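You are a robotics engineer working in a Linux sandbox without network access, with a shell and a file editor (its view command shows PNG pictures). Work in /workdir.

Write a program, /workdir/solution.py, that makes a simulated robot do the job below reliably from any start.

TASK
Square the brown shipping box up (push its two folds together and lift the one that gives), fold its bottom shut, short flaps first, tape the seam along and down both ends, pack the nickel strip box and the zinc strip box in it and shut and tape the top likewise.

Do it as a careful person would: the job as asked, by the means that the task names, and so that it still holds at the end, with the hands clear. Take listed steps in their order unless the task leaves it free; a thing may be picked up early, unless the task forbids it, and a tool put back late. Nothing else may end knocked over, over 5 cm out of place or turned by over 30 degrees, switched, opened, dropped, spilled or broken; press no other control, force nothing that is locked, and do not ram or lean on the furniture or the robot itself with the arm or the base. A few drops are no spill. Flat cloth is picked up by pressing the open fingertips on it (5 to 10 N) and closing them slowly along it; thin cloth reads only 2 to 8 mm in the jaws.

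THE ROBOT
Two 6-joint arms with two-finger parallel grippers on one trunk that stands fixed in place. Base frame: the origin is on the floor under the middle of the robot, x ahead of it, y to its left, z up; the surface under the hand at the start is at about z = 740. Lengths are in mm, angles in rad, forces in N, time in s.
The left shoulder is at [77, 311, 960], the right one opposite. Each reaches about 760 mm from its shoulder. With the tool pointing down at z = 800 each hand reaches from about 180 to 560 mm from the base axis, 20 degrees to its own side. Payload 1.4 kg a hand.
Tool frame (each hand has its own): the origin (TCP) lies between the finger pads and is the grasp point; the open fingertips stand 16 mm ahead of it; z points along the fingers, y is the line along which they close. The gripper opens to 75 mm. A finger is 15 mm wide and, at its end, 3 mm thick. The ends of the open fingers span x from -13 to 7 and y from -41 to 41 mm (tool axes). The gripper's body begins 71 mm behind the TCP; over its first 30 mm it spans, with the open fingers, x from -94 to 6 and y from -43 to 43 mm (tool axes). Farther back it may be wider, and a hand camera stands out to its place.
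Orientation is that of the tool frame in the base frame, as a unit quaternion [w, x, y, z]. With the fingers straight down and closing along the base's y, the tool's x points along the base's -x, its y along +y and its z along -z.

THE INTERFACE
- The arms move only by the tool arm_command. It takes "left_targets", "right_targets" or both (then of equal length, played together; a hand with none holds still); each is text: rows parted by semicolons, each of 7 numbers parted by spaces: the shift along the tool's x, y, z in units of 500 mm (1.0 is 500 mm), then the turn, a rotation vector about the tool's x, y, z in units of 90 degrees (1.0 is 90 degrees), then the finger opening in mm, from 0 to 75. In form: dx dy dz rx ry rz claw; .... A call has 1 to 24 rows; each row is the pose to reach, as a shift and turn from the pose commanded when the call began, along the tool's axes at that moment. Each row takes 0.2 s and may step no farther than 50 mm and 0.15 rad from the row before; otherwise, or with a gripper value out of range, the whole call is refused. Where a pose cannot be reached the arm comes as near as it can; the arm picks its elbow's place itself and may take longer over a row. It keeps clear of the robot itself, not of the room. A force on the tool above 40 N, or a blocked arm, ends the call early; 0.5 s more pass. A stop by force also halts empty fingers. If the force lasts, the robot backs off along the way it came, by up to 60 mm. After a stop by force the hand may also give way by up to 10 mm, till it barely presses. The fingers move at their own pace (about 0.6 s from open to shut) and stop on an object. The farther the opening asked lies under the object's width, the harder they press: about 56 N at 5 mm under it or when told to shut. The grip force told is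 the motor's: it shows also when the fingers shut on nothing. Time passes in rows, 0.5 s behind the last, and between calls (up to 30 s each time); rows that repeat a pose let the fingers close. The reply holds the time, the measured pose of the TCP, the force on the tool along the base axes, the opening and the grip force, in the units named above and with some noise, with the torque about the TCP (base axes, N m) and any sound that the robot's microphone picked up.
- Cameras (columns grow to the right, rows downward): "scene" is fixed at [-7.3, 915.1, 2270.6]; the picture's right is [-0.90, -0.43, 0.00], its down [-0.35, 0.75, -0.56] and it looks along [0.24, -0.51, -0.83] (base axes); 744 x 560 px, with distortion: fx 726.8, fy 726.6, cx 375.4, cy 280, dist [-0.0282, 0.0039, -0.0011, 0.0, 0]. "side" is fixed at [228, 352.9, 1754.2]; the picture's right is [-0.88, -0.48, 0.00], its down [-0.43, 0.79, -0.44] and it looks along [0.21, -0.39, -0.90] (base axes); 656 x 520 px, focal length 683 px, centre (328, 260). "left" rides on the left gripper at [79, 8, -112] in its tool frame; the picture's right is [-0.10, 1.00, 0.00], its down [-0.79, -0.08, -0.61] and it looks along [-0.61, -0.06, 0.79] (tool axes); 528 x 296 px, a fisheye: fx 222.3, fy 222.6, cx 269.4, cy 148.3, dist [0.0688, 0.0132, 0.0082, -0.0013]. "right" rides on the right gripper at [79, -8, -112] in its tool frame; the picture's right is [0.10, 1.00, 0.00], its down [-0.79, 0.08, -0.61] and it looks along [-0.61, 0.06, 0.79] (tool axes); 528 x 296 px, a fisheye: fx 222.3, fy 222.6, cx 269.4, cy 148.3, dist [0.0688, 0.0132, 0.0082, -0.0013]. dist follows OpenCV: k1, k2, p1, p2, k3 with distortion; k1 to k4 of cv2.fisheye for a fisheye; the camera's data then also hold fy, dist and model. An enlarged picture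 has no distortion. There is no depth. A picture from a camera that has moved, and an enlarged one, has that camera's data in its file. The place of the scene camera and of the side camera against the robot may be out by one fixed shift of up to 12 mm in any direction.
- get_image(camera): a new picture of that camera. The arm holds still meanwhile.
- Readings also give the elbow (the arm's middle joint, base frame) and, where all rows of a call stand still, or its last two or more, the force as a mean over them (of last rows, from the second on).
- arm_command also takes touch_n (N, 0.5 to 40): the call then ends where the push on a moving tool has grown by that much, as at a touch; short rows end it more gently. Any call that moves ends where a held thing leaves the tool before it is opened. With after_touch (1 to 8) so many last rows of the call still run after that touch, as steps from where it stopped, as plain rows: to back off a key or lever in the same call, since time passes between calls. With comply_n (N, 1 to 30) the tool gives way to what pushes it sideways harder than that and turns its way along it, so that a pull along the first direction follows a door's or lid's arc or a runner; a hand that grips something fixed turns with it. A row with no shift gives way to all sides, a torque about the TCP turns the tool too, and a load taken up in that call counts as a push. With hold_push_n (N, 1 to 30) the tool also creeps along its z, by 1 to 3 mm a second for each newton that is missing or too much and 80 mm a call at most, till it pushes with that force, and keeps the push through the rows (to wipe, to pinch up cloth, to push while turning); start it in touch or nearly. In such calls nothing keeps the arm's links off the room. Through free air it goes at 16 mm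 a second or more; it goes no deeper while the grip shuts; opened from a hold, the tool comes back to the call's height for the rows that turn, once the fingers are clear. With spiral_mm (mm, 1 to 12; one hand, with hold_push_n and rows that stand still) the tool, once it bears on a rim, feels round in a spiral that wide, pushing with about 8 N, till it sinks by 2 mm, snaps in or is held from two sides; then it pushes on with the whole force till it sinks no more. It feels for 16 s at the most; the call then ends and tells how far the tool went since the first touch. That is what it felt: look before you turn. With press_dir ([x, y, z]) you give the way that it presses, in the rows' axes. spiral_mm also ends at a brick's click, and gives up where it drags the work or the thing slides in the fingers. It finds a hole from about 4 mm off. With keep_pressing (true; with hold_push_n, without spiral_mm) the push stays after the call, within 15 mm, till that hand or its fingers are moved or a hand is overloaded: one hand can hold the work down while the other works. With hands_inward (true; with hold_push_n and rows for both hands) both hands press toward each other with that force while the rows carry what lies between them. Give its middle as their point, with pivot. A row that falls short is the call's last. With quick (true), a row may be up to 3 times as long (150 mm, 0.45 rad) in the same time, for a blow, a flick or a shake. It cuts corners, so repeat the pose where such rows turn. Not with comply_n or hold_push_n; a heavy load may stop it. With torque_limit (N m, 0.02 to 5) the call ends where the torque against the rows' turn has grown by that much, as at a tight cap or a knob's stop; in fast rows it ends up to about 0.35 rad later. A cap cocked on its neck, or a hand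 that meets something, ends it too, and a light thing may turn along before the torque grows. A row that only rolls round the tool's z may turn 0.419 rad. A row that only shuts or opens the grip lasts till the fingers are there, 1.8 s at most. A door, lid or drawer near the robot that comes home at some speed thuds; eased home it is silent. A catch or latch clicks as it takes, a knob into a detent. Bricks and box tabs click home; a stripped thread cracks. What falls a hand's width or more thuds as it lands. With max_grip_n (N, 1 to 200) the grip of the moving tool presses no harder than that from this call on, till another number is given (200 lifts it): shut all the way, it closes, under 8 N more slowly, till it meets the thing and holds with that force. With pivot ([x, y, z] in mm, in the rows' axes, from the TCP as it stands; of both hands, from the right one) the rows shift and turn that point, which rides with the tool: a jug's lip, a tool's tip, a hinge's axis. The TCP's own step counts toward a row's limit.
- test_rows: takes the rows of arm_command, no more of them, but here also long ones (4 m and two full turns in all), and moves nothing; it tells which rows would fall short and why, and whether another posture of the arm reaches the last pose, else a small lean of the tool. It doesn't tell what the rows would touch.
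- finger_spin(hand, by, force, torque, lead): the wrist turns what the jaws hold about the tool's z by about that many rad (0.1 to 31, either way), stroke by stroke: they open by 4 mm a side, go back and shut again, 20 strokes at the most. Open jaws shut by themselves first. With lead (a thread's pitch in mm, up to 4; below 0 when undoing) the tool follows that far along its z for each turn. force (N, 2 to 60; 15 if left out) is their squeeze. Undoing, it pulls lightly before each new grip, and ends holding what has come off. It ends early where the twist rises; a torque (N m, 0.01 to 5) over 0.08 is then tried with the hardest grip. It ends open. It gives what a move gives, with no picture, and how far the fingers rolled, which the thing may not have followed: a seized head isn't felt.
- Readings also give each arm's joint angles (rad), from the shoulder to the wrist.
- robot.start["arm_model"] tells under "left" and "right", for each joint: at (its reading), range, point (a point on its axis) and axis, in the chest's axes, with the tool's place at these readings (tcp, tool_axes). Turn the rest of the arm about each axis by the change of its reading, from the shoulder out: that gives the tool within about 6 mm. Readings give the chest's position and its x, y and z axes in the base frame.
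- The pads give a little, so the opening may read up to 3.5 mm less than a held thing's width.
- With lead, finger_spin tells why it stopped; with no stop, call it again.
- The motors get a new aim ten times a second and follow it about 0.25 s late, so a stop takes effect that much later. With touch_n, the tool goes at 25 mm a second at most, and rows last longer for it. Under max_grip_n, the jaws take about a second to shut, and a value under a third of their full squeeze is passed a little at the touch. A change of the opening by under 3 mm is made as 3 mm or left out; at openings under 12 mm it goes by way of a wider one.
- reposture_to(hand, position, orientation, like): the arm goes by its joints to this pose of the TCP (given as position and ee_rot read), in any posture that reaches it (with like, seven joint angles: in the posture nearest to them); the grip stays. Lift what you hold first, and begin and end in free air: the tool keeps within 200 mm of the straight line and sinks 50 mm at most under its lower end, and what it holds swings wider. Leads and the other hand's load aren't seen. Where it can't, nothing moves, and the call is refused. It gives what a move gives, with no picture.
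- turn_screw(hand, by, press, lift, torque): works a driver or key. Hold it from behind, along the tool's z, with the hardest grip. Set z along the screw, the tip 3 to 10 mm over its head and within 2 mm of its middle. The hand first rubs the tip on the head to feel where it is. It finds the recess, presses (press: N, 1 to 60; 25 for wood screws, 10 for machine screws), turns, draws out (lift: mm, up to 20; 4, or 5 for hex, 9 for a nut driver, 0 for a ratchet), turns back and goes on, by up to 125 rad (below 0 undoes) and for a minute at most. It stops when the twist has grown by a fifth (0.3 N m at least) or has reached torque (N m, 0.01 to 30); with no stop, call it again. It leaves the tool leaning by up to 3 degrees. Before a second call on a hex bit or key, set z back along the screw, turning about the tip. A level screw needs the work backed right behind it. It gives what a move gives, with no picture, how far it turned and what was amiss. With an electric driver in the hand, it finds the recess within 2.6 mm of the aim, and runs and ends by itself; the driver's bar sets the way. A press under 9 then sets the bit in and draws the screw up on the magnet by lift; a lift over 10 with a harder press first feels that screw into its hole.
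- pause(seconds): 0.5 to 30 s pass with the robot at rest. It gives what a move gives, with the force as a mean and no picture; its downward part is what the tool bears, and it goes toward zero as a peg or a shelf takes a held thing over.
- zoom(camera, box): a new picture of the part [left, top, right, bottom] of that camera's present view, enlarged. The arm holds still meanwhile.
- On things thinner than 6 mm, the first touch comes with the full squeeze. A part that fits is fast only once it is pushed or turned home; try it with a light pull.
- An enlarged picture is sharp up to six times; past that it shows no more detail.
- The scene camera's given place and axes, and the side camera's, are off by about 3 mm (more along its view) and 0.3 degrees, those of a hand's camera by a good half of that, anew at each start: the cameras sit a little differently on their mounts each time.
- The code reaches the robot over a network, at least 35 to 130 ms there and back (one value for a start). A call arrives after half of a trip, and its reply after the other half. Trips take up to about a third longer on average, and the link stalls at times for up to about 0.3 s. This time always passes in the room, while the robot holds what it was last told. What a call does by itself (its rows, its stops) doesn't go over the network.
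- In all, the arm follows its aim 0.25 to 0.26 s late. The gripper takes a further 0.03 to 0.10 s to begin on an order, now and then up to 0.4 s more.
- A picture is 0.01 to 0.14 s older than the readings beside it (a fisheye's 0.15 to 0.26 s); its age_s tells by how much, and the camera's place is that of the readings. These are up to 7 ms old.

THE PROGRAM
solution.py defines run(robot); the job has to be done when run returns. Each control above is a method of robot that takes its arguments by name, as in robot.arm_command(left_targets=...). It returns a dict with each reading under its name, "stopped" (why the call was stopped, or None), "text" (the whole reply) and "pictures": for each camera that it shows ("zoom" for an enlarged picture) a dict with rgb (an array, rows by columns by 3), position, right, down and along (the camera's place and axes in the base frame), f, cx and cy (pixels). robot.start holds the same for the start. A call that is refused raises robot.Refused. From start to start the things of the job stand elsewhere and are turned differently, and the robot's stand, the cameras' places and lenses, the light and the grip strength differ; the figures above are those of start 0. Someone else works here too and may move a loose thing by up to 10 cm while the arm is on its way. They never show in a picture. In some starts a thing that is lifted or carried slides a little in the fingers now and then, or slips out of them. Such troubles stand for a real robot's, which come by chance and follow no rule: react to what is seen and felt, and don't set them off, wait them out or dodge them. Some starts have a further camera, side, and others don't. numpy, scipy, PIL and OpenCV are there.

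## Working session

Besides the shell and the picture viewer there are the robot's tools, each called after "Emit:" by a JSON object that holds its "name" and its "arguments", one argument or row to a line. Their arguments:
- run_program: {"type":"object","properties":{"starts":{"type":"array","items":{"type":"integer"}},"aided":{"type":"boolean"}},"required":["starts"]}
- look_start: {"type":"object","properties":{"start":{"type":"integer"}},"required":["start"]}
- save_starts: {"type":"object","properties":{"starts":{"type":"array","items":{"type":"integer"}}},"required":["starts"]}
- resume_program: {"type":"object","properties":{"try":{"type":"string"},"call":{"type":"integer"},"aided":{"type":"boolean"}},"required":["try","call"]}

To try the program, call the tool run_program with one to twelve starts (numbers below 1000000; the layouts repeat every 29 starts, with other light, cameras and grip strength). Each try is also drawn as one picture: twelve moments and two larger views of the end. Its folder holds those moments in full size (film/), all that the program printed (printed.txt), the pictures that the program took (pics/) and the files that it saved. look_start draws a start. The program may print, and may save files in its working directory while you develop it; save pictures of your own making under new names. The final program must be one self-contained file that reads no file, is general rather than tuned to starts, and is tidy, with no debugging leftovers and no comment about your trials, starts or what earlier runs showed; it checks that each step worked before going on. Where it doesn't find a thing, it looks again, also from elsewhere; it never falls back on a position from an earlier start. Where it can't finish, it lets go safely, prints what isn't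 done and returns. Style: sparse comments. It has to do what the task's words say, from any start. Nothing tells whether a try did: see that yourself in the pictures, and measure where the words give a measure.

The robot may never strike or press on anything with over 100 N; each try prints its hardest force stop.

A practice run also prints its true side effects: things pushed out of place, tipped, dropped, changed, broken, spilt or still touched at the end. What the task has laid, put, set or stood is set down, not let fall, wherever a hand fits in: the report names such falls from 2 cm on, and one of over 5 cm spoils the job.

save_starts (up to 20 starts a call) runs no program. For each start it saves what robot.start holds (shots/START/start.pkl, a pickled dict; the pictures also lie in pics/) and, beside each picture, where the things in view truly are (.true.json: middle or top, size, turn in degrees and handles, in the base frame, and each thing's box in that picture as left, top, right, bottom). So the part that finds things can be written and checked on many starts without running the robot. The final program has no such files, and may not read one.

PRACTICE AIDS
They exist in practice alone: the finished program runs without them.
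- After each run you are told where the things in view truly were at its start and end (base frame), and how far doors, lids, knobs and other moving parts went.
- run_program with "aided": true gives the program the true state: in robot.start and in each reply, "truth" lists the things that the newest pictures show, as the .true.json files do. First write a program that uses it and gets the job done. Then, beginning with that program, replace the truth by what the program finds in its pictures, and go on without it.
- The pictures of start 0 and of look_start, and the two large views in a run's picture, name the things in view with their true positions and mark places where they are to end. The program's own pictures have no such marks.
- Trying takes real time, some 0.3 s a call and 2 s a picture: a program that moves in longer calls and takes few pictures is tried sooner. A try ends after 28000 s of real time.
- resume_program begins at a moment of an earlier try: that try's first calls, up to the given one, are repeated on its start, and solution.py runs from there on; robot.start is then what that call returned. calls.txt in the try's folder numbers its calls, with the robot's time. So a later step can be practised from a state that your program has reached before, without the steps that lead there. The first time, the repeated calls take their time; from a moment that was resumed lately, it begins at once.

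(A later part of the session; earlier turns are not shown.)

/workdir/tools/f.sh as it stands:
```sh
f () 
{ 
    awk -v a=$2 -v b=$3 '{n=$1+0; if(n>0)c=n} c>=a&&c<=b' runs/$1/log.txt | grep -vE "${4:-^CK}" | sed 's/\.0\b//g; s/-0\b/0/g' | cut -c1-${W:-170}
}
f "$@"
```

```bash
cd /workdir; cat src/c_see.py src/d_things.py; diff old/c13/c_see.py src/c_see.py
```

```text
# ---------------------------------------------------------------- seeing

# Each colour as a depth in u = log(R/G), v = log(B/G): positive inside.
COLOURS = {
    "card": lambda u, v: np.minimum(u - v - 0.35, 0.45 - u - v),
    "red": lambda u, v: np.minimum(u - 0.55, u + v - 0.4),
    "gun": lambda u, v: u - v - 0.9,
    "nickel": lambda u, v: np.minimum(v - u - 0.42, -0.17 - u),
    "zinc": lambda u, v: np.minimum(-0.55 - u - v, -0.25 - u),
    "table": lambda u, v: np.minimum(np.minimum(-0.1 - u - v, 0.5 + u + v), 0.3 - np.abs(u - v)),
}
CARD_CHROMA = vec(0.27, -0.33)
# Spreads of the six joint offsets, the base shift, and the camera's shift and turn on its mount.
HAND_ERROR = np.r_[rad([0.5, 0.7, 0.7, 2.5, 2.5, 2.5]), [0.8] * 3, [1.7] * 3, rad([0.17] * 3)]
HAND_PLAY = np.r_[rad([0.08, 0.12, 0.12, 0.3, 0.35, 0.3]), [0.5] * 3, [0.1] * 3, rad([0.03] * 3)]
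FIXED_ERROR = np.r_[[0] * 9, [8] * 3, rad([0.3] * 3)]
FIXED_PLAY = FIXED_ERROR / 4
BLEED = 0.4  # px by which a colour may reach beyond its edge


class Eye:
    def __init__(self, name, arm=None):
        self.name, self.arm, self.mount_error, self.cast, self.mount = name, arm, np.zeros(6), np.zeros(2), None
        self.play = HAND_PLAY if arm else FIXED_PLAY
        self.spread = np.diag(HAND_ERROR if arm else FIXED_ERROR)
        if arm:  # the readings are true near the middle of an arm's reach
            p, _, axes, points = arm.chain.links(arm.chain.solve(vec(300, 300 * arm.side, 800), DOWN)[0])
            self.spread[6:9, :6] = -np.cross(axes, p - points).T * HAND_ERROR[:6]

    @property
    def error(self):
        return np.r_[self.arm.error if self.arm else np.zeros(9), self.mount_error]

    @error.setter
    def error(self, values):
        self.mount_error = values[9:]
        if self.arm:
            self.arm.error = values[:9]


class View:
    def __init__(self, eye, picture, arms):
        self.eye, self.play, self.lens = eye, eye.play, {k: v for k, v in picture.items() if k != "rgb"}
        self.p, self.R = vec(*picture["position"]), aim(vec(*picture["along"]), vec(*picture["right"]))
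        if eye.arm:
            self.joints = eye.arm.joints
            p, R = eye.arm.chain.pose(self.joints)
            self.mount = R.T @ (self.p - p), R.T @ self.R
            eye.mount = eye.mount or self.mount
        else:
            self.mount = self.p, self.R
        self.settle(eye.error)
        rgb = cv2.GaussianBlur(picture["rgb"].astype(np.float32), (0, 0), 0.8) + 4
        self.chroma, self.light = np.log(rgb[..., ::2] / rgb[..., 1:2]), rgb.max(2)
        hidden = np.zeros(rgb.shape[:2], np.uint8)
        for arm in arms:
            for i, part in enumerate(arm.parts(arm.joints + arm.error[:6], arm.gap)):
                part = part[(part - self.p) @ self.R[:, 2] > 0.1 * norm(part - self.p, axis=1)]
                if len(part) > 2 and (arm is not eye.arm or i < 3):
                    cv2.fillConvexPoly(hidden, cv2.convexHull(np.int32(self.project(part))), 1)
        self.clear = (cv2.dilate(hidden, np.ones((7, 7))) == 0) & (cv2.erode(self.light, np.ones((3, 3))) > 14)

    def settle(self, error):
        """Sets the camera's pose for these errors; returns how it shifts and turns with each."""
        p, R, J = np.zeros(3), np.eye(3), np.zeros((6, 15))
        if self.eye.arm:
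            p, R, axes, points = self.eye.arm.chain.links(self.joints + error[:6])
            J[:3, :6], J[3:, :6] = np.cross(axes, p + R @ self.mount[0] - points).T, axes.T
        J[:3, 6:9], J[:3, 9:12], J[3:, 12:] = np.eye(3), R, R
        self.p, self.R = p + error[6:9] + R @ (self.mount[0] + error[9:12]), R @ rot(error[12:]) @ self.mount[1]
        return J

    def project(self, points):
        lens, local = self.lens, (points - self.p) @ self.R
        if lens.get("model") == "fisheye":
            r = norm(local[:, :2], axis=1) + 1e-9
            a = np.minimum(np.arctan2(r, local[:, 2]), 1.5)
            flat = local[:, :2] * (a * np.polyval([*lens["dist"][::-1], 1], a * a) / r)[:, None]
        else:
            k1, k2, p1, p2, k3 = lens.get("dist", np.zeros(5))
            x, y = np.clip(local[:, :2] / np.maximum(local[:, 2:], 1), -1.5, 1.5).T
            r = x * x + y * y
            gain = np.polyval([k3, k2, k1, 1], r) + 2 * p1 * y + 2 * p2 * x
            flat = np.c_[x * gain + p2 * r, y * gain + p1 * r]
        return flat * (lens["f"], lens.get("fy", lens["f"])) + (lens["cx"], lens["cy"])

    def depth(self, colour):
        """How far inside a colour each pixel is; NaN where the robot is in the way."""
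        u, v = np.moveaxis(self.chroma - self.eye.cast, 2, 0)
        return np.where(self.clear, COLOURS[colour](u, v), np.nan).astype(np.float32)

    def outline(self, blocks, spacing):
        """Points on the silhouette of the blocks: block index, place in it, pixel and outward normal."""
        index, place, along = [], [], []
        for i, j in product(range(len(blocks)), range(3)):
            n = int(2 * norm(blocks[i, j + 1]) / spacing + 0.5)
            for a, b, t in product((-1, 1), (-1, 1), (np.arange(n) + 0.5) / max(n, 1) * 2 - 1):
                index.append(i)
                place.append((1, *np.roll((t, a, b), j)))
                along.append(unit(blocks[i, j + 1]))
        index, place = np.array(index), np.array(place)
        points = np.einsum("nk,nkd->nd", place, blocks[index])
        rays = points - self.p
        out = np.cross(rays, along)
        out *= (0.3 * norm(rays, axis=1) / self.lens["f"] / (norm(out, axis=1) + 1e-9))[:, None]
        plus, minus = hits(self.p, rays + out, blocks), hits(self.p, rays - out, blocks)
        out *= np.where(plus, -1, 1)[:, None]
        keep = (plus != minus) & ~hits(self.p, rays + 10 * out, blocks)  # narrow slots show no clean edge
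        points, out = points[keep], out[keep]
        pixels = self.project(points)
        tangent = self.project(points + np.array(along)[keep]) - pixels
        normal = tangent[:, ::-1] * (1, -1) / (norm(tangent, axis=1)[:, None] + 1e-9)
        normal *= np.sign(((self.project(points + out) - pixels) * normal).sum(1))[:, None]
        return index[keep], place[keep], pixels, normal


def sample(image, pixels):
    if not pixels.size:
        return np.zeros(pixels.shape[:2])
    pixels = pixels.astype(np.float32)
    return cv2.remap(image, pixels[..., 0], pixels[..., 1], cv2.INTER_LINEAR, borderValue=np.nan)


def edge_offsets(depth, pixels, normals, reach):
    """Along each normal, how far off the colour ends; NaN where it doesn't, and whether it was in view."""
    t = np.arange(-reach - 2, reach + 3)
    d = sample(depth, pixels[:, None] + normals[:, None] * t[:, None])
    ends = (d[:, :-3] > 0) & (d[:, 1:-2] > 0) & (d[:, 2:-1] <= 0) & (d[:, 3:] <= 0)
    offsets = np.where(ends, t[1:-2] + d[:, 1:-2] / np.maximum(d[:, 1:-2] - d[:, 2:-1], 1e-6), np.inf)
    offsets = offsets[np.arange(len(d)), np.abs(offsets).argmin(1)]
    return np.where(np.isinf(offsets), np.nan, offsets), np.isfinite(d[:, reach:reach + 5]).all(1)


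class Fit:
    """Fits a shape's silhouette to the edges of its colour in some views, with the play of each camera.

    `x` are the shape's parameters, `spread` how well they are known, `score` the share of the outline that fits.
    With `calibrate`, the errors of the arms and cameras are found along with them."""

    def __init__(self, shape, x, spread, views, colour, calibrate=False, reaches=(24, 16, 10, 6, 4, 3, 3), spacing=9, start=None):
        x, spread, n = vec(*x), vec(*spread), len(x)
        eyes = list(dict.fromkeys(view.eye for view in views)) if calibrate else []
        size = n + 16 * len(views) + 15 * len(eyes)
        maps = np.zeros((len(views), 15, size))
        for i, view in enumerate(views):
            maps[i, :, n + 15 * i:n + 15 * i + 15] = np.diag(view.play)
            if calibrate:
                j = n + 16 * len(views) + 15 * eyes.index(view.eye)
                maps[i, :, j:j + 15] = view.eye.spread
        depths, z = [view.depth(colour) for view in views], np.zeros(size)
        z[:n] = 0 if start is None else (start - x) / spread
        for reach in reaches:
            now = x + z[:n] * spread
            blocks = shape(now)
            changes = np.array([shape(now + 0.01 * d) - blocks for d in np.diag(spread)]) * 100
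            H, g, self.counts = np.eye(size), -z, []
            for bleed, (view, depth, A) in enumerate(zip(views, depths, maps), n + 15 * len(views)):
                twist = view.settle(A @ z + (0 if calibrate else view.eye.error)) @ A
                index, place, pixels, normals = view.outline(blocks, spacing)
                offsets, shown = edge_offsets(depth, pixels + normals * BLEED * z[bleed], normals, reach)
                found = np.isfinite(offsets)
                self.counts.append(((np.abs(offsets[shown]) < 2).sum(), shown.sum()))
                index, place, pixels, normals, offsets = (a[found] for a in (index, place, pixels, normals, offsets))
                points = np.einsum("nk,nkd->nd", place, blocks[index])
                slope = np.stack([((view.project(points + d) - pixels) * normals).sum(1) for d in np.eye(3)], 1)
                J = -np.c_[slope, np.cross(points - view.p, slope)] @ twist
                J[:, :n], J[:, bleed] = np.einsum("nk,pnkd,nd->np", place, changes[:, index], slope), BLEED
                weight = 1 / (1 + (offsets * 4 / reach) ** 2) / (0.8 + reach / 8) ** 2
                H, g = H + (J.T * weight) @ J, g + (J.T * weight) @ offsets
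            z = z + np.linalg.solve(H, g)
        self.x, self.spread = x + z[:n] * spread, np.sqrt(np.diag(np.linalg.inv(H))[:n]) * spread
        self.blocks = shape(self.x)
        self.matched, shown = np.sum(self.counts, axis=0)
        self.score = self.matched / max(shown, 15)
        self.play = norm(z[n:n + 15 * len(views)].reshape(-1, 15), axis=1)
        self.errors = {eye: eye.spread @ e for eye, e in zip(eyes, z[size - 15 * len(eyes):].reshape(-1, 15))}
        for view in views:
            view.settle(view.eye.error)


CELL, MARGIN = 5, 60
GRID = np.stack(np.meshgrid(np.arange(0, 900, CELL), np.arange(-800, 600, CELL), indexing="ij"), 2)


def plan_view(views, colour, height):
    """How many of the views show a colour at each point of a level grid."""
    points = np.dstack([GRID, np.full(GRID.shape[:2], height)]).reshape(-1, 3)
    return sum(np.float32(sample(view.depth(colour), view.project(points).reshape(GRID.shape)) > 0) for view in views)


def best_place(points, images, yaws, near, within):
    """The place and turn on the grid at which the points, each on its image, gather most."""
    far, best = 1e4 * (norm(GRID - vec(*near), axis=2) > within), (-np.inf, None)
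    for yaw in yaws:
        total = -far
        for (i, j), image in zip(np.round((points @ Rz(yaw).T)[:, :2] / CELL).astype(int) + MARGIN, images):
            total = total + image[i:i + GRID.shape[0], j:j + GRID.shape[1]]
        if total.max() > best[0]:
            best = total.max(), vec(*GRID.reshape(-1, 2)[total.argmax()], yaw)
    return best[1]


def search(blocks, views, colour, yaws, near=(400, -100), within=480):
    """Where on the table most of a shape shows its colour."""
    pitch = norm(np.ptp(corners(blocks), axis=0)) / 14
    points = np.vstack([b[0] + np.array(list(product(*[np.linspace(-0.9, 0.9, 2 + int(2 * norm(h) / pitch))
                                                       for h in b[1:]]))) @ b[1:] for b in blocks])
    points = points[np.unique(np.round(points / pitch * 2), axis=0, return_index=True)[1]]
    heights = TABLE + np.round(points[:, 2] / 12) * 12
    votes = {z: np.pad(plan_view(views, colour, z) - plan_view(views, "table", z) / 2, MARGIN) for z in np.unique(heights)}
    return best_place(points, [votes[z] for z in heights], yaws, near, within)


def find_table(views, seed):
    """The table's bounds, and the place of the leaflet that hides its far part."""
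    green = np.uint8(plan_view(views, "table", TABLE) > 1)
    solid = cv2.morphologyEx(green, cv2.MORPH_OPEN, np.ones((5, 5)))
    count, labels = cv2.connectedComponents(cv2.dilate(solid, np.ones((9, 9))))
    solid *= np.isin(labels, labels[norm(GRID - seed[:2], axis=2) < 260]).astype(np.uint8)
    rows, columns = np.flatnonzero(solid.sum(1) > 16), np.flatnonzero(solid.sum(0) > 16)
    bounds = GRID[rows[[0, -1]], columns[[0, -1]]]
    rim = [(vec(0, y, 0), -X) for y in range(-200, 201, 10)] + [(vec(x, 210 * k, 0), Y * k) for x in range(10, 70, 10) for k in (-1, 1)]
    points = np.array([p + out * d for d in (6, 16, -6, -16) for p, out in rim])
    image = np.pad(np.float32(green), MARGIN)
    images = [image] * (2 * len(rim)) + [-2 * image] * (2 * len(rim))
    return bounds, best_place(points, images, range(-24, 25, 2), (620, bounds[:, 1].mean() + 80), 220)
# ---------------------------------------------------------------- the things

LONG, SHORT, CARD, FLAP = 200.0, 140.0, 3.5, 70.4
HINGE = (46.0, 42.0)  # of the long and short flaps, from the middle of the walls
FLAP_WIDTH = (195.0, 132.0)
FLAT = 2.3  # the shear of the flat box


def carton(shear=90, upper=(0, 0, 0, 0), lower=(0, 0, 0, 0)):
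    """Walls and flaps about the middle of the box, x along the long walls; sides in the order -y, +x, +y, -x."""
    edges = [LONG * X, SHORT * vec(cos(shear), sin(shear), 0)]
    blocks = []
    for i in range(4):
        sign, kind = 1 if i < 2 else -1, i % 2
        along = unit(edges[kind]) * sign
        out = cross(along, Z)
        middle = edges[1 - kind] * (sign if kind else -sign) / 2 + out * CARD / 2
        blocks.append([middle, edges[kind] / 2 + along, out * CARD / 2, Z * HINGE[kind]])
        for end, angle in ((1, upper[i]), (-1, lower[i])):
            tip = Z * end * cos(angle) - out * sin(angle)
            blocks.append([middle + Z * end * HINGE[kind] + tip * FLAP / 2, along * FLAP_WIDTH[kind] / 2,
                           cross(along, tip) * CARD / 2, tip * FLAP / 2])
    return np.array(blocks)


def lying(shear=FLAT):
    """The box on a long wall, its bottom towards -x; the origin is under the middle of that wall."""
    blocks = carton(shear)
    blocks[:, 0] += vec(cos(shear), sin(shear), 0) * SHORT / 2 + Y * CARD
    return blocks @ np.c_[-Y, Z, -X].T


def on_table(blocks, x):
    return placed(blocks, Rz(x[2]), vec(x[0], x[1], TABLE))


RISE = {"bottom": HINGE[0] + FLAP, "top": HINGE[0] + 1}
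RIM = {end: TABLE + rise + HINGE[0] for end, rise in RISE.items()}


def box_shape(up, x):
    """The box with its "side", "bottom" or "top" up. x: place, turn, shear and the four upper flaps' angles."""
    if up == "side":
        return on_table(lying(*x[3:]), x)
    return on_table(placed(carton(x[3], x[4:], [90 * (up == "top")] * 4), np.eye(3), Z * RISE[up]), x)


def lies(x, shear=FLAT):
    return "side", np.r_[x[:3], shear]


def stands(up, x, short=0, long=0):
    return up, np.r_[x[:3], 90, long, short, long, short]


def flap_angle(x, direction):
    """How far the standing box's upper flap on that side is folded in."""
    return x[4 + round((heading(direction) - x[2]) / 90 + 1) % 4]


def disc(centre, radius, half, count=6):
    return [block(centre, (radius * cos(90 / count), radius * sin(90 / count), half), Rz(180 * i / count)) for i in range(count)]


STRIP = np.array([block((0, 0, 18), (50, 26, 18))])
# The gun as it lies, x towards its head: its red handle and hub, its handle and roll from close by, and all of it.
HANDLE = block((-88, -16.5, 29), (64, 10, 15))
GUN_RED = np.array([HANDLE, *disc((36, 9.5, 54.5), 36, 1)])
GUN_NEAR = np.array([block((-89, -16.5, 29), vec(64, 10.5, 15) - 3.5 * np.roll(cut, i)) for cut in ((0, 1, 1), (1, 0.3, 0.3))
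                     for i in range(3)] + disc((37, 9, 29), 54, 24, 12))
GUN = np.array([HANDLE, *disc((37, 9, 29), 54, 29)[::2], block((105, -42, 29), (50, 21, 29))])
ROLLER = vec(141.5, -50.5, 29)
# The leaflet's sloping face and what is behind it, from the middle of its foot.
LEAFLET = np.array([block(Ry(20) @ vec(40, 0, 141), (40, 212, 141), Ry(20))])


107,108c107,109
<         keep = plus != minus
<         points, out = points[keep], (out * np.where(plus, -1, 1)[:, None])[keep]
---
>         out *= np.where(plus, -1, 1)[:, None]
>         keep = (plus != minus) & ~hits(self.p, rays + 10 * out, blocks)  # narrow slots show no clean edge
>         points, out = points[keep], out[keep]
```

View /workdir/runs/103_start72/fit_0192.jpg

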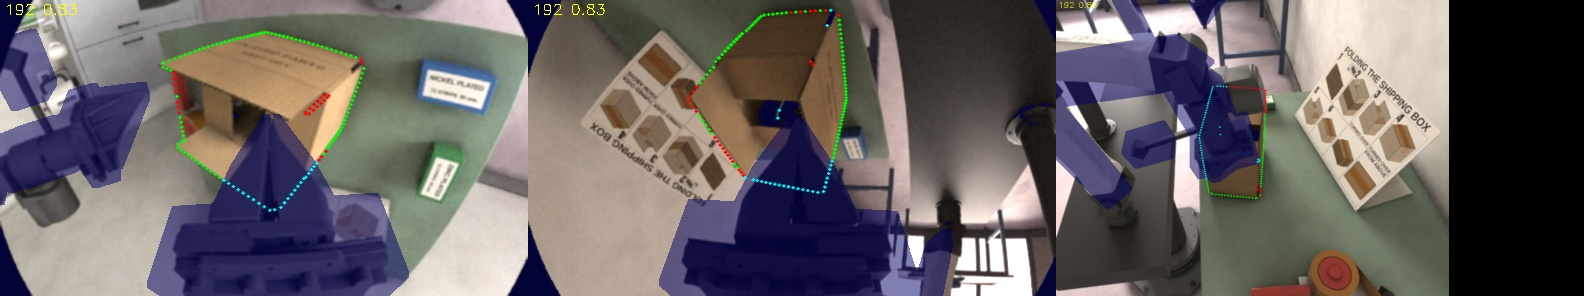

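```bash
cd /workdir; tools/f.sh 103_start89 146 240 | grep -v "^[0-9]* box side"
```

```text
146 box bottom (340.9,-79.8,83.7,87.1,2.6,8.7,2,0.7) 0.82 264
     T front(269,-66,856) yaw -96 tilt 90 shear 86 B 1/0/0/0 T 0/0/1/0
146 site bottom flaps (341.4,-81.5,84.5) 28.2 27.8
146 STEP fold_short bottom
151 confirm (-1.9,1.2,0) 0.79 [[117 132] [118 139] [35 69]]
154 short (-38.5,68.8,-47.6) (-38.3,-69.4,-45.2)
164 box bottom (344.5,-78.3,83.7,88.1,1.4,78.3,-1,78.1) 0.81 296
164 box bottom (344.5,-78.2,83.6,88,0.4,78.3,0.4,5.7) 0.77 272
164 box bottom (344,-78.3,83.6,88.1,0.8,0,0.2,77.8) 0.78 289
164 box bottom (344,-78.3,83.5,88,0.5,0,1.2,2.7) 0.73 267
     T front(271,-68,856) yaw -96 tilt 90 shear 88 B 86/86/-1/-1 T 0/0/0/1
164 site bottom (407.1,-167.8,-2.8,29.8,30) -131 21.3
164 STEP shift_box bottom
164 shift right [1 0 -2.77 15] 27.1
168 confirm (-1.1,0.2,0) 0.82 [[122 125] [76 108] [131 170]]
180 box bottom (407,-164.7,-1.9,87.7,0.1,78.6,5.6,78.1) 0.91 283
180 box bottom (390.9,-78.9,73.9,94.5,29.5,78,0.4,78.1) 0.30 77
     T front(410,-93,856) yaw 178 tilt 90 shear 88 B 85/86/-1/-1 T 0/0/0/1
180 site bottom (407.1,-167.8,-2.8,29.8,30) 21 21.3
180 STEP seal bottom
185 confirm (-3.1,0.2,0.1) 0.97 [[76 76] [62 68] [54 54]]
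187 long (49.2,-52.4)
189 shut (-2.1,36.1,-3.9) (-3,-36.1,-3.1)
192 held (-71.5,0.8,-23.3)
195 gun (519.6,-381.7,0.1) 0.95 181
198 gun (520.6,-381.7,0.1) 0.98 150
199 at gun (-2.9,0.7,0.1)
216 land -167.7 (108.4,0.9,-48.5) -2.31 true(109,-69,-56) err(0,70,7) raw(0,70,7) box(3,63,2) seen 0.8 (5,-1,0,-1) sight 0.1 4 
225 -171/1 -171/0 -171/0 -170/0 -168/0 -167/1 P0/2.1 true(110,-65,-46) err(5,68,7) raw(-6,68,7) box(2,62,1) seen 0.9 (6,-2,0,0) sight 0.1 5
233 rolled 11 0 -137 true(110,-63,-19) err(5,64,5) raw(-9,64,5) box(0,61,0) seen 0.9 (6,-1,0,0) sight 0.1 6
235 TROUBLE the tape does not stick to the box
  ! slack -12 right (512,-155,1183) (-5,43,24,88,28,85)
```

```bash
cd /workdir; tools/f.sh 103_start89 235 450 | grep -E "T front|STEP|long|shut|held|TROUBLE|confirm|waited|land|pinch|swing|site"; echo; tools/f.sh 103_start105 163 420 | grep -E "T front|STEP|long|shut|held|TROUBLE|confirm|waited|land|\*\*"
```

```text
235 TROUBLE the tape does not stick to the box
     T front(452,61,856) yaw 152 tilt 90 shear 87 B 89/87/51/4 T 0/0/2/-1
252 site bottom (407.1,-167.8,-2.8,29.8,30) -49.1 21.3
252 STEP slide_box bottom
257 confirm (3.5,15.1,-3.3) 0.47 [[41 62] [33 68] [18 64]]
257 TROUBLE the box has been moved
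     T front(452,61,856) yaw 152 tilt 90 shear 87 B 89/87/51/4 T 0/0/2/-1
266 site bottom (407.1,-167.8,-2.8,29.8,30) -62.1 21.3
266 STEP slide_box bottom
271 confirm (0.1,0.8,0.2) 0.87 [[65 65] [44 49] [98 124]]
275 pinch 69.2 (414.2,-3.1,-27.8)
286 swing (407.1,-167.8,-2.8,820) 0.34 (6.5,-2,7.2)
     T front(421,-94,856) yaw 175 tilt 90 shear 87 B 89/87/51/4 T 0/0/0/1
296 site bottom (407.1,-167.8,-2.8,29.8,30) 9.7 21.3
296 STEP slide_box bottom
301 confirm (0.6,-1,0.2) 0.95 [[65 66] [43 49] [18 18]]
305 pinch 69 (411.9,-166,-5.2)
306 swing (404.1,-169.1,-1.3,820) 0.75 (-3.9,0.1,-2.3)
     T front(413,-96,856) yaw 178 tilt 90 shear 88 B 88/86/51/4 T 0/0/0/0
316 site bottom (407.1,-167.8,-2.8,29.8,30) 18.3 21.3
316 STEP seal bottom
321 confirm (-1.8,0.4,0.2) 0.96 [[72 77] [63 67] [57 57]]
323 long (51.7,-38.6)
325 shut (-10.8,31.4,-26.2) (-11.7,-31.8,-27.8)
328 held (-73,-1.2,-23.3)
352 land -167.7 (98.6,0.9,-48.2) -2.65 true(111,-73,-54) err(-13,74,6) raw(-13,74,6) box(-8,69,0) seen 0.8 (4,0,-1,-1) sight 0.1 11 
367 TROUBLE the tape does not stick to the box
     T front(445,66,856) yaw 156 tilt 90 shear 87 B 89/87/51/4 T 0/0/2/-1
384 site bottom (407.1,-167.8,-2.8,29.8,30) -49.1 21.3
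384 STEP slide_box bottom
389 confirm (0.7,4.1,0.3) 0.15 [[17 61] [8 67] [5 74]]
389 TROUBLE the box has been moved
     T front(445,66,856) yaw 156 tilt 90 shear 87 B 89/87/51/4 T 0/0/2/-1
398 site bottom (407.1,-167.8,-2.8,29.8,30) -57.4 21.3
398 STEP slide_box bottom
403 confirm (-2.1,0.1,0.1) 0.88 [[63 63] [44 47] [76 98]]
407 pinch 69.3 (413.1,1.2,-24.1)
418 swing (407.1,-167.8,-2.8,820) 0.51 (4.8,-1.8,3.4)
     T front(425,-96,856) yaw 171 tilt 90 shear 87 B 89/87/51/4 T 0/0/1/0
428 site bottom (407.1,-167.8,-2.8,29.8,30) -9 21.3
428 STEP slide_box bottom
433 confirm (0.4,-1,0.4) 0.84 [[61 64] [38 46] [17 28]]
437 pinch 68.9 (411.1,-168,-8.7)
438 swing (407.1,-167.8,-2.8,820) 0.13 (0.3,0,0)
     T front(416,-93,856) yaw 178 tilt 90 shear 87 B 89/87/51/4 T 0/0/0/0
448 site bottom (407.1,-167.8,-2.8,29.8,30) 20.9 21.3
448 STEP seal bottom

     T front(250,-42,856) yaw -91 tilt 90 shear 88 B 86/86/-1/0 T 0/0/0/1
163 STEP shift_box bottom
167 confirm (0.9,0.1,0) 0.93 [[117 130] [80 90] [131 133]]
     T front(395,-48,856) yaw -174 tilt 90 shear 88 B 86/86/0/0 T 0/0/0/1
179 STEP seal bottom
184 confirm (-2.5,0.3,0.1) 0.95 [[70 72] [64 67] [61 66]]
186 long (48.9,-52.1)
188 shut (-6.8,29.4,-15.4) (-6.7,-25.1,-3.6)
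191 held (-71.8,0.5,-21.4)
232 land -167.7 (106.4,3.8,-46.9) -1.20 true(109,-70,-49) err(-2,74,2) raw(-2,74,2) box(-12,64,3) seen 0.8 (7,-2,1,0) sight 0.1 8 
247 TROUBLE the tape does not stick to the box
256 ** reach right row 1 (row 1: the arm can't take that pose from this posture; short by 0 mm and 0.07 rad) [('(-30,32,124,-1,70,-34)', 257, 103), ('(-30,32,124,-1,70,-3
     T front(424,127,856) yaw 168 tilt 90 shear 87 B 89/87/51/7 T 0/0/2/0
267 STEP slide_box bottom
272 confirm (1.8,16.5,-1.2) 0.77 [[61 62] [29 65] [80 93]]
272 TROUBLE the box has been moved
     T front(424,127,856) yaw 168 tilt 90 shear 87 B 89/87/51/7 T 0/0/2/0
281 STEP slide_box bottom
286 confirm (0,-3.2,0) 0.98 [[62 62] [60 62] [89 92]]
     T front(400,-48,856) yaw -178 tilt 90 shear 87 B 89/87/51/7 T 0/0/0/0
312 STEP slide_box bottom
317 confirm (-2,0.6,0.2) 0.85 [[61 63] [55 59] [69 96]]
     T front(387,-50,856) yaw -172 tilt 90 shear 88 B 88/86/51/7 T 0/0/0/0
332 STEP slide_box bottom
337 confirm (-1.6,0.4,0.2) 0.88 [[63 63] [48 51] [59 80]]
     T front(396,-44,856) yaw -175 tilt 90 shear 88 B 88/86/51/7 T 0/0/0/0
352 STEP seal bottom
357 confirm (-1.5,0.4,0.2) 0.93 [[73 79] [58 66] [60 60]]
359 long (51.2,-40.9)
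361 shut (-9.1,29.7,-21.4) (-11.7,-33,-27.5)
364 held (-73.3,0.7,-22.2)
389 land -167.7 (101.9,1.2,-47.2) -2.03 true(111,-71,-50) err(-9,73,3) raw(-9,73,3) box(-13,67,0) seen 0.9 (4,0,1,-1) sight 0 2 
408 TROUBLE the tape does not stick to the box
411 ** thud stopped in row 17 (right hand): the held thing left the tool; the commanded pose is now the measured one
411 retry a move was stopped: stopped in row 17 (right hand): the held thing left the tool; the commanded pose is now the measured one
     T front(382,9,856) yaw -174 tilt 90 shear 87 B 89/91/53/6 T 0/0/1/0
420 STEP slide_box bottom
```

```bash
cd /workdir; for d in runs/099_* runs/100_* runs/103_*; do [ -f $d/log.txt ] && grep -E "T front|^[0-9]+ (long|shut|held|waited)" $d/log.txt | awk -v d=${d#runs/} '/T front/{t=$0; sub(/.*shear/,"sh",t)} / long /{printf "\n%s %s | %s", d, t, $0} / (shut|held|waited) /{$1=""; printf "%s", $0}'; done | cut -c1-210
```

```text
099_start58 sh 88 B 86/86/-0/-1 T 0/-0/-0/0 | 170 long (51.8,-51.2) shut (-1.7,17.2,-0.1) (-2.9,-17.2,0.0) held (-72.3,-12.5,-1.1)
099_start58 sh 89 B 90/90/90/90 T 78/78/-1/-0 | 517 long (57.6,-59.5) waited 28 (42.3,-46.3) shut (-4.1,17.9,-1.0) (-3.9,-17.0,1.9) held (-71.9,-15.1,-0.6)
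099_start59 sh 87 B 85/85/1/1 T 0/0/1/1 | 254 long (51.0,-51.8) shut (-1.7,18.3,1.1) (-2.8,-18.7,1.9) held (-68.8,-12.5,-0.2)
099_start59 sh 89 B 90/90/90/90 T 78/78/0/-0 | 622 long (57.1,-59.4) waited 64 (44.3,-45.5) shut (0.8,17.4,0.4) (-6.2,-20.1,3.9) held (-66.8,-11.3,-0.7)
099_start60 sh 88 B 86/86/1/1 T 0/0/1/1 | 221 long (49.2,-52.4) shut (-1.2,18.2,-1.0) (-2.4,-19.5,1.2) held (-74.0,-11.4,-2.9)
099_start60 sh 89 B 90/90/90/90 T 78/78/-1/1 | 574 long (57.2,-61.1) waited 36 (43.2,-46.2) shut (-1.9,18.7,-1.0) (-4.4,-19.5,3.3) held (-70.4,-13.0,-2.5)
099_start62 sh 87 B 85/86/-1/1 T 0/-0/1/1 | 205 long (52.4,-50.5) shut (-1.5,19.0,-1.5) (-3.2,-19.3,1.2) held (-70.6,-9.1,-1.8)
099_start62 sh 89 B 90/90/90/90 T 78/78/1/1 | 593 long (56.2,-67.8) waited 236 (45.2,-47.7) shut (-3.3,21.7,-1.0) (-6.2,-30.3,5.8) held (-72.0,-7.9,-2.1) shut (-7.1,25.2,-1.0) (-3.8,-21.4,6.3) held (-71.8,-9.5,
099_start64 sh 88 B 86/86/-0/0 T 0/0/0/0 | 187 long (52.0,-50.0) shut (-0.5,17.4,1.5) (-1.1,-17.7,0.7) held (-69.8,-11.2,0.5)
099_start64 sh 89 B 90/90/90/90 T 78/78/-0/-1 | 546 long (59.3,-60.2) waited 56 (43.9,-44.7) shut (-2.6,18.4,1.3) (-5.3,-18.2,0.6) held (-71.1,-15.1,0.5)
099_start65 sh 88 B 86/86/-0/0 T 0/0/0/1 | 188 long (52.8,-52.4) waited 8 (43.3,-46.1) shut (-3.8,16.8,-0.8) (-4.3,-16.5,1.6) held (-72.6,-14.2,-1.7)
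099_start65 sh 89 B 90/90/90/90 T 78/78/-1/-0 | 543 long (57.0,-61.5) waited 40 (43.1,-46.6) shut (-3.9,18.0,-1.1) (-4.1,-19.9,4.5) held (-72.1,-13.1,-1.7) shut (-6.4,17.1,-1.7) (2.1,-23.7,4.0) held (-73.4,-18.
099_start66 sh 87 B 85/85/1/1 T 0/0/1/1 | 235 long (52.2,-50.5) shut (-1.3,18.0,2.5) (-2.6,-19.9,0.0) held (-71.0,-10.3,0.8)
099_start66 sh 90 B 90/90/90/90 T 78/78/-1/0 | 606 long (57.2,-60.8) waited 64 (44.5,-45.4) shut (-1.4,18.9,2.8) (-5.2,-20.0,1.6) held (-72.6,-12.0,1.1)
099_start67 sh 88 B 86/86/-0/-0 T 0/0/0/1 | 220 long (51.5,-50.2) shut (-3.6,18.7,-0.8) (-2.0,-18.7,1.1) held (-71.5,-10.9,-2.1)
099_start67 sh 89 B 90/90/90/90 T 78/78/-1/-0 | 583 long (59.5,-59.9) waited 48 (44.8,-44.3) shut (-4.4,20.0,-1.2) (-4.1,-16.1,2.2) held (-72.1,-14.6,-1.9)
099_start69 sh 88 B 86/86/-1/-1 T 0/0/0/1 | 204 long (50.5,-50.7) shut (-2.6,18.8,-1.2) (-2.6,-17.8,2.4) held (-71.6,-9.5,-2.6)
099_start69 sh 89 B 90/90/90/90 T 78/78/-1/1 | 559 long (57.1,-61.4) waited 44 (43.0,-46.9) shut (-2.3,20.2,-1.4) (-2.8,-20.1,3.7) held (-71.6,-13.9,-3.0)
099_start71 sh 88 B 85/86/-1/-0 T 0/0/0/1 | 186 long (51.4,-50.8) shut (-1.4,19.2,-0.9) (-2.3,-18.0,1.6) held (-70.3,-12.7,-1.5)
099_start71 sh 89 B 90/90/90/90 T 78/78/-0/0 | 553 long (57.6,-62.9) waited 36 (41.7,-48.1) shut (-3.6,18.4,-1.2) (-4.5,-20.5,3.6) held (-68.7,-13.8,-1.6)
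103_start102 sh 88 B 86/86/-0/-1 T 1/0/0/1 | 203 long (53.1,-51.3) waited 8 (43.1,-46.8) shut (-3.0,18.4,-1.8) (-5.0,-16.9,1.4) held (-71.4,-12.2,-2.9)
103_start102 sh 89 B 90/90/90/90 T 78/78/-0/-1 | 638 long (58.2,-57.3) waited 24 (44.1,-44.5) shut (-0.9,19.0,-1.0) (-4.5,-15.5,3.6) held (-70.0,-13.0,-0.9) shut (-4.0,23.2,-1.0) (-4.5,-19.1,3.5) held (-72.7,-1
103_start105 sh 88 B 86/86/-0/-0 T 0/0/0/1 | 186 long (48.9,-52.1) shut (-6.8,29.4,-15.4) (-6.7,-25.1,-3.6) held (-71.8,0.5,-21.4)
103_start105 sh 88 B 88/86/51/7 T 0/0/0/0 | 359 long (51.2,-40.9) shut (-9.1,29.7,-21.4) (-11.7,-33.0,-27.5) held (-73.3,-0.7,-22.2)
103_start105 sh 89 B 88/86/52/8 T 0/0/0/1 | 542 long (40.4,-32.8) shut (-5.6,18.9,19.7) (-7.9,-27.5,-23.2)
103_start105 sh 89 B 88/86/53/8 T 0/0/0/0 | 560 long (40.7,-38.4) shut (-0.4,12.9,20.1) (-12.6,-33.2,-28.8)
103_start106 sh 88 B 85/86/-1/1 T 0/0/0/1 | 236 long (53.0,-51.6) waited 12 (43.9,-45.9) shut (-2.2,19.5,-2.0) (-3.9,-15.9,0.0) held (-74.7,-10.2,-2.7) shut (-7.6,22.4,-1.0) (-4.6,-18.1,0.3) held (-78.0,-2.7,-2
103_start106 sh 89 B 90/90/90/90 T 78/78/-0/-1 | 1088 long (55.8,-57.4) waited 32 (44.0,-45.0) shut (-2.0,20.4,-1.0) (-3.6,-16.0,1.1) held (-70.5,-12.9,5.4)
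103_start65 sh 88 B 86/86/-0/0 T 0/0/0/1 | 188 long (50.5,-52.0) shut (-2.1,16.3,-0.7) (-2.7,-18.5,1.9) held (-72.6,-14.4,-1.5)
103_start68 sh 87 B 86/87/-1/-0 T 0/0/0/1 | 278 long (51.4,-50.6) shut (-3.3,18.7,-2.7) (-4.7,-17.3,-0.1) held (-70.6,-10.1,-3.6)
103_start68 sh 89 B 90/90/90/90 T 78/78/-1/-1 | 648 long (55.4,-57.1) waited 20 (44.9,-44.3) shut (-3.2,18.0,-3.1) (-7.8,-16.4,1.0) held (-68.6,-16.5,-3.7) shut (-4.1,19.6,-2.4) (-8.5,-19.1,0.6) held (-68.2,-15
103_start88 sh 88 B 86/87/-1/-0 T 0/0/0/1 | 364 long (54.2,-49.5) shut (-2.0,21.1,-0.1) (-5.0,-19.1,-1.4) held (-68.5,-10.0,-1.0)
103_start88 sh 89 B 90/90/90/90 T 78/78/1/0 | 766 long (61.3,-60.5) waited 104 (45.4,-43.9) shut (-3.2,20.9,-0.7) (-8.3,-23.9,4.9) held (-73.2,-10.2,-2.0) shut (-5.4,21.0,-0.5) (-7.6,-15.8,5.8) held (-75.3,-4.1
103_start89 sh 88 B 85/86/-1/-1 T 0/0/0/1 | 187 long (49.2,-52.4) shut (-2.1,36.1,-3.9) (-3.0,-36.1,-3.1) held (-71.5,0.8,-23.3)
103_start89 sh 88 B 88/86/51/4 T 0/0/-0/0 | 323 long (51.7,-38.6) shut (-10.8,31.4,-26.2) (-11.7,-31.8,-27.8) held (-73.0,-1.2,-23.3)
103_start89 sh 87 B 89/87/51/4 T 0/0/0/-0 | 455 long (50.9,-38.4) shut (-10.3,29.9,-24.5) (-13.1,-31.7,-26.9) held (-73.5,-0.5,-23.9)
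103_start89 sh 87 B 89/87/53/4 T 0/0/1/-0 | 551 long (50.5,-38.5) shut (-10.2,30.5,-24.0) (-10.5,-30.9,-26.4) held (-72.4,0.7,-23.7)
103_start89 sh 87 B 89/87/52/3 T 0/0/-0/1 | 668 long (51.4,-38.4) shut (-9.8,29.3,-25.6) (-14.2,-32.5,-26.5) held (-74.4,-1.3,-24.5)
103_start90 sh 87 B 86/86/-0/1 T 0/-0/0/1 | 240 long (50.4,-51.6) shut (0.2,18.5,-0.5) (-2.3,-17.8,1.0) held (-72.6,-11.9,-2.5)
103_start90 sh 89 B 90/90/90/90 T 78/78/-0/-0 | 610 long (56.5,-58.2) waited 24 (45.2,-44.4) shut (-1.4,18.8,-1.0) (-5.6,-15.1,0.7) held (-69.1,-15.4,-1.4)
103_start91 sh 88 B 85/86/-1/-0 T 0/0/0/1 | 187 long (50.4,-48.7) shut (-2.5,18.6,-2.1) (-2.8,-17.2,1.7) held (-71.7,-10.5,-1.7)
103_start92 sh 87 B 86/86/-0/0 T 0/0/0/1 | 204 long (50.8,-51.1) shut (-2.8,18.3,1.9) (-3.1,-18.7,0.7) held (-75.5,-12.1,0.9)
103_start92 sh 89 B 90/90/90/90 T 78/78/-1/-1 | 598 long (61.2,-58.0) waited 40 (46.8,-43.0) shut (-2.0,18.8,2.4) (-4.0,-16.4,1.6) held (-75.1,-15.6,2.8) shut (-4.8,22.4,2.8) (-6.7,-19.1,1.3) held (-73.4,-14.1,
103_start95 sh 88 B 86/86/-1/-0 T 0/0/0/1 | 189 long (49.8,-50.5) shut (-0.4,18.6,-0.1) (-3.3,-18.1,0.2) held (-72.0,-9.8,-1.3)
103_start95 sh 89 B 90/90/90/90 T 78/78/-1/-1 | 558 long (57.7,-56.4) waited 20 (45.0,-44.9) shut (0.8,19.0,1.4) (-3.8,-16.3,1.5) held (-69.5,-12.6,0.5) shut (-3.3,23.6,0.9) (-5.9,-19.2,1.0) held (-70.9,-13.6,-
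```

```bash
cd /workdir; W=220 tools/f.sh 103_start92 575 704 | grep -v " box top"; W=220 tools/f.sh 103_start68 641 736 | grep -v " box top"
```

```text
     T front(377,-75,787) yaw 12 tilt 90 shear 89 B 90/90/90/90 T 78/78/-1/-1
575 site top (394.6,-144.7,7.4,32,60.7) 0.22 13.6
575 STEP shift_box top
575 shift right [-1 0 5.6 15] 71.8
579 confirm (0.3,1,0.2) 0.90 [[133 146] [98 113] [80 85]]
     T front(377,-70,787) yaw 8 tilt 90 shear 89 B 90/90/90/90 T 78/78/-1/-1
591 site top (394.6,-144.7,7.4,32,60.7) 13.1 13.6
591 STEP seal top
596 confirm (-2.9,0.9,0.1) 0.90 [[50 61] [58 59] [86 95]]
598 long (61.2,-58)
609 waited 40 (46.8,-43)
611 shut (-2,18.8,2.4) (-4,-16.4,1.6)
614 held (-75.1,-15.6,2.8)
617 gun (446.1,-532.1,0.3) 0.99 169
620 gun (448.3,-530.7,0.2) 0.92 117
621 at gun (-1.1,1.1,0)
639 land -167.7 (107.7,2.1,-48.5) -3.2 true(117,-1,-48) err(-9,3,0) raw(-4,5,1) box(-2,0,0) seen 0.9 (1,2,-1,0) sight 1 61 rip
642 ** snap, rip 
648 -171/2 -171/0 -170/1 -168/1 -167/1 -164/1 P2/2.3 true(116,-3,-40) err(-6,4,0) raw(-5,5,1) box(-1,0,0) seen 1 (1,3,-1,1) sight 1 48
656 rolled 11 3 -139 true(117,-5,-15) err(-7,6,-1) raw(-6,7,0) box(-1,1,0) seen 1 (1,2,-1,1) sight 1 47
662 pushed (413.6,-132.1,7.3) (1.2,-2.7,0.7) true(116,-5,35) err(-7,-1,3) raw(-21,-1,0) box(-25,-6,0) seen 0.8 (5,0,1,0) sight 0.9 53
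666 pushed (437.1,-130.2,7.3) (4.8,-3.2,1.1) true(130,-4,31) err(-29,1,4) raw(-44,0,1) box(-47,-8,0) seen 0.9 (3,1,1,0) sight 0.4 16
670 pushed (449.7,-128.2,7.3) (5.5,-2.8,0.3) true(146,-6,32) err(-43,1,4) raw(-57,0,1) box(-60,-10,0) seen 0.9 (3,1,1,0) sight 0.4 16
680 land -88 (73.7,-23.9,-22.1) -3.5 true(118,-25,-24) err(-44,1,2) raw(-58,0,0) box(-60,-10,0) seen 0.9 (2,2,0,0) sight 0.3 14 
685 ** snap 
685 TROUBLE the roller has left the seam
  ! slack -4 right (494,-115,1118) (0,40,40,88,35,78)
692 down (5.8,-5,7.1) (0.7,0.4,0)
     T front(392,-9,787) yaw 2 tilt 90 shear 90 B 90/90/90/90 T 87/87/52/52
703 site top (394.6,-144.7,7.4,32,60.7) -12.8 13.6
703 STEP slide_box top
     T front(423,-270,787) yaw 179 tilt 90 shear 89 B 90/90/90/90 T 78/78/-1/-1
641 site top (423.7,-201.5,-2,28.5,67.7) 19.4 20.3
641 STEP seal top
646 confirm (-2.1,0.7,0.2) 0.99 [[61 61] [59 61] [124 124]]
648 long (55.4,-57.1)
654 waited 20 (44.9,-44.3)
656 shut (-3.2,18,-3.1) (-7.8,-16.4,1)
659 held (-68.6,-16.5,-3.7)
662 gun (489.1,-442.5,3.8) 0.93 238
665 gun (490.3,-442.5,3.7) 0.93 206
666 at gun (-2.4,-1.1,0.4)
683 land -167.7 (108.6,2.7,-48.7) -2.30 true(116,2,-49) err(-8,1,0) raw(-5,1,3) box(-3,2,0) seen 0.9 (3,0,0,-1) sight 1 69 rip
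687 ** snap, rip 
692 -171/3 -171/1 -170/2 -170/1 -167/2 -165/2 P2/2.3 true(117,-1,-41) err(-6,2,0) raw(-7,4,4) box(-4,2,0) seen 0.9 (3,0,1,-1) sight 1 51
701 -164/1 -159/2 -151/3 -151/2 -149/2 -145/2 P3/2.3 true(115,0,-21) err(-4,2,1) raw(-4,2,4) box(-4,2,0) seen 0.9 (3,0,1,-1) sight 1 53
702 rolled 13 3 -138.2 true(116,1,-14) err(-5,1,-1) raw(-5,0,2) box(-4,2,0) seen 0.9 (3,0,1,-1) sight 1 53
708 pushed (444.9,-195.9,-1.4) (0.4,-3.8,-4) true(117,-8,37) err(-8,0,3) raw(-18,-2,2) box(-21,-1,0) seen 0.9 (3,1,0,-1) sight 1 58
712 pushed (463.5,-195.9,-1.4) (-1.7,-3.2,-4) true(135,-7,32) err(-24,-1,3) raw(-34,-3,2) box(-38,-1,0) seen 0.9 (3,1,0,-1) sight 0.5 26
716 pushed (482.2,-197,-1.4) (-3,-3.9,-3.9) true(150,-8,34) err(-46,2,2) raw(-56,0,1) box(-57,1,0) seen 0.9 (3,1,0,0) sight 0.4 24
720 pushed (495.3,-197.2,-1.4) (-1.6,-3.8,-4.7) true(160,-8,34) err(-59,2,3) raw(-69,-1,1) box(-70,1,0) seen 1 (3,1,0,-1) sight 0.4 21
730 ** snap 
730 land -88 (72.8,-21.8,-23.1) -2.03 true(130,-24,-27) err(-58,2,4) raw(-67,0,3) box(-70,1,0) seen 0.9 (3,1,0,0) sight 0.4 18 snap
  ! slack -3 right (542,-188,1081) (-8,49,36,87,32,78)
735 TROUBLE the roller has left the seam
  ! slack -8 right (548,-190,1118) (-8,51,24,87,32,78)
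```

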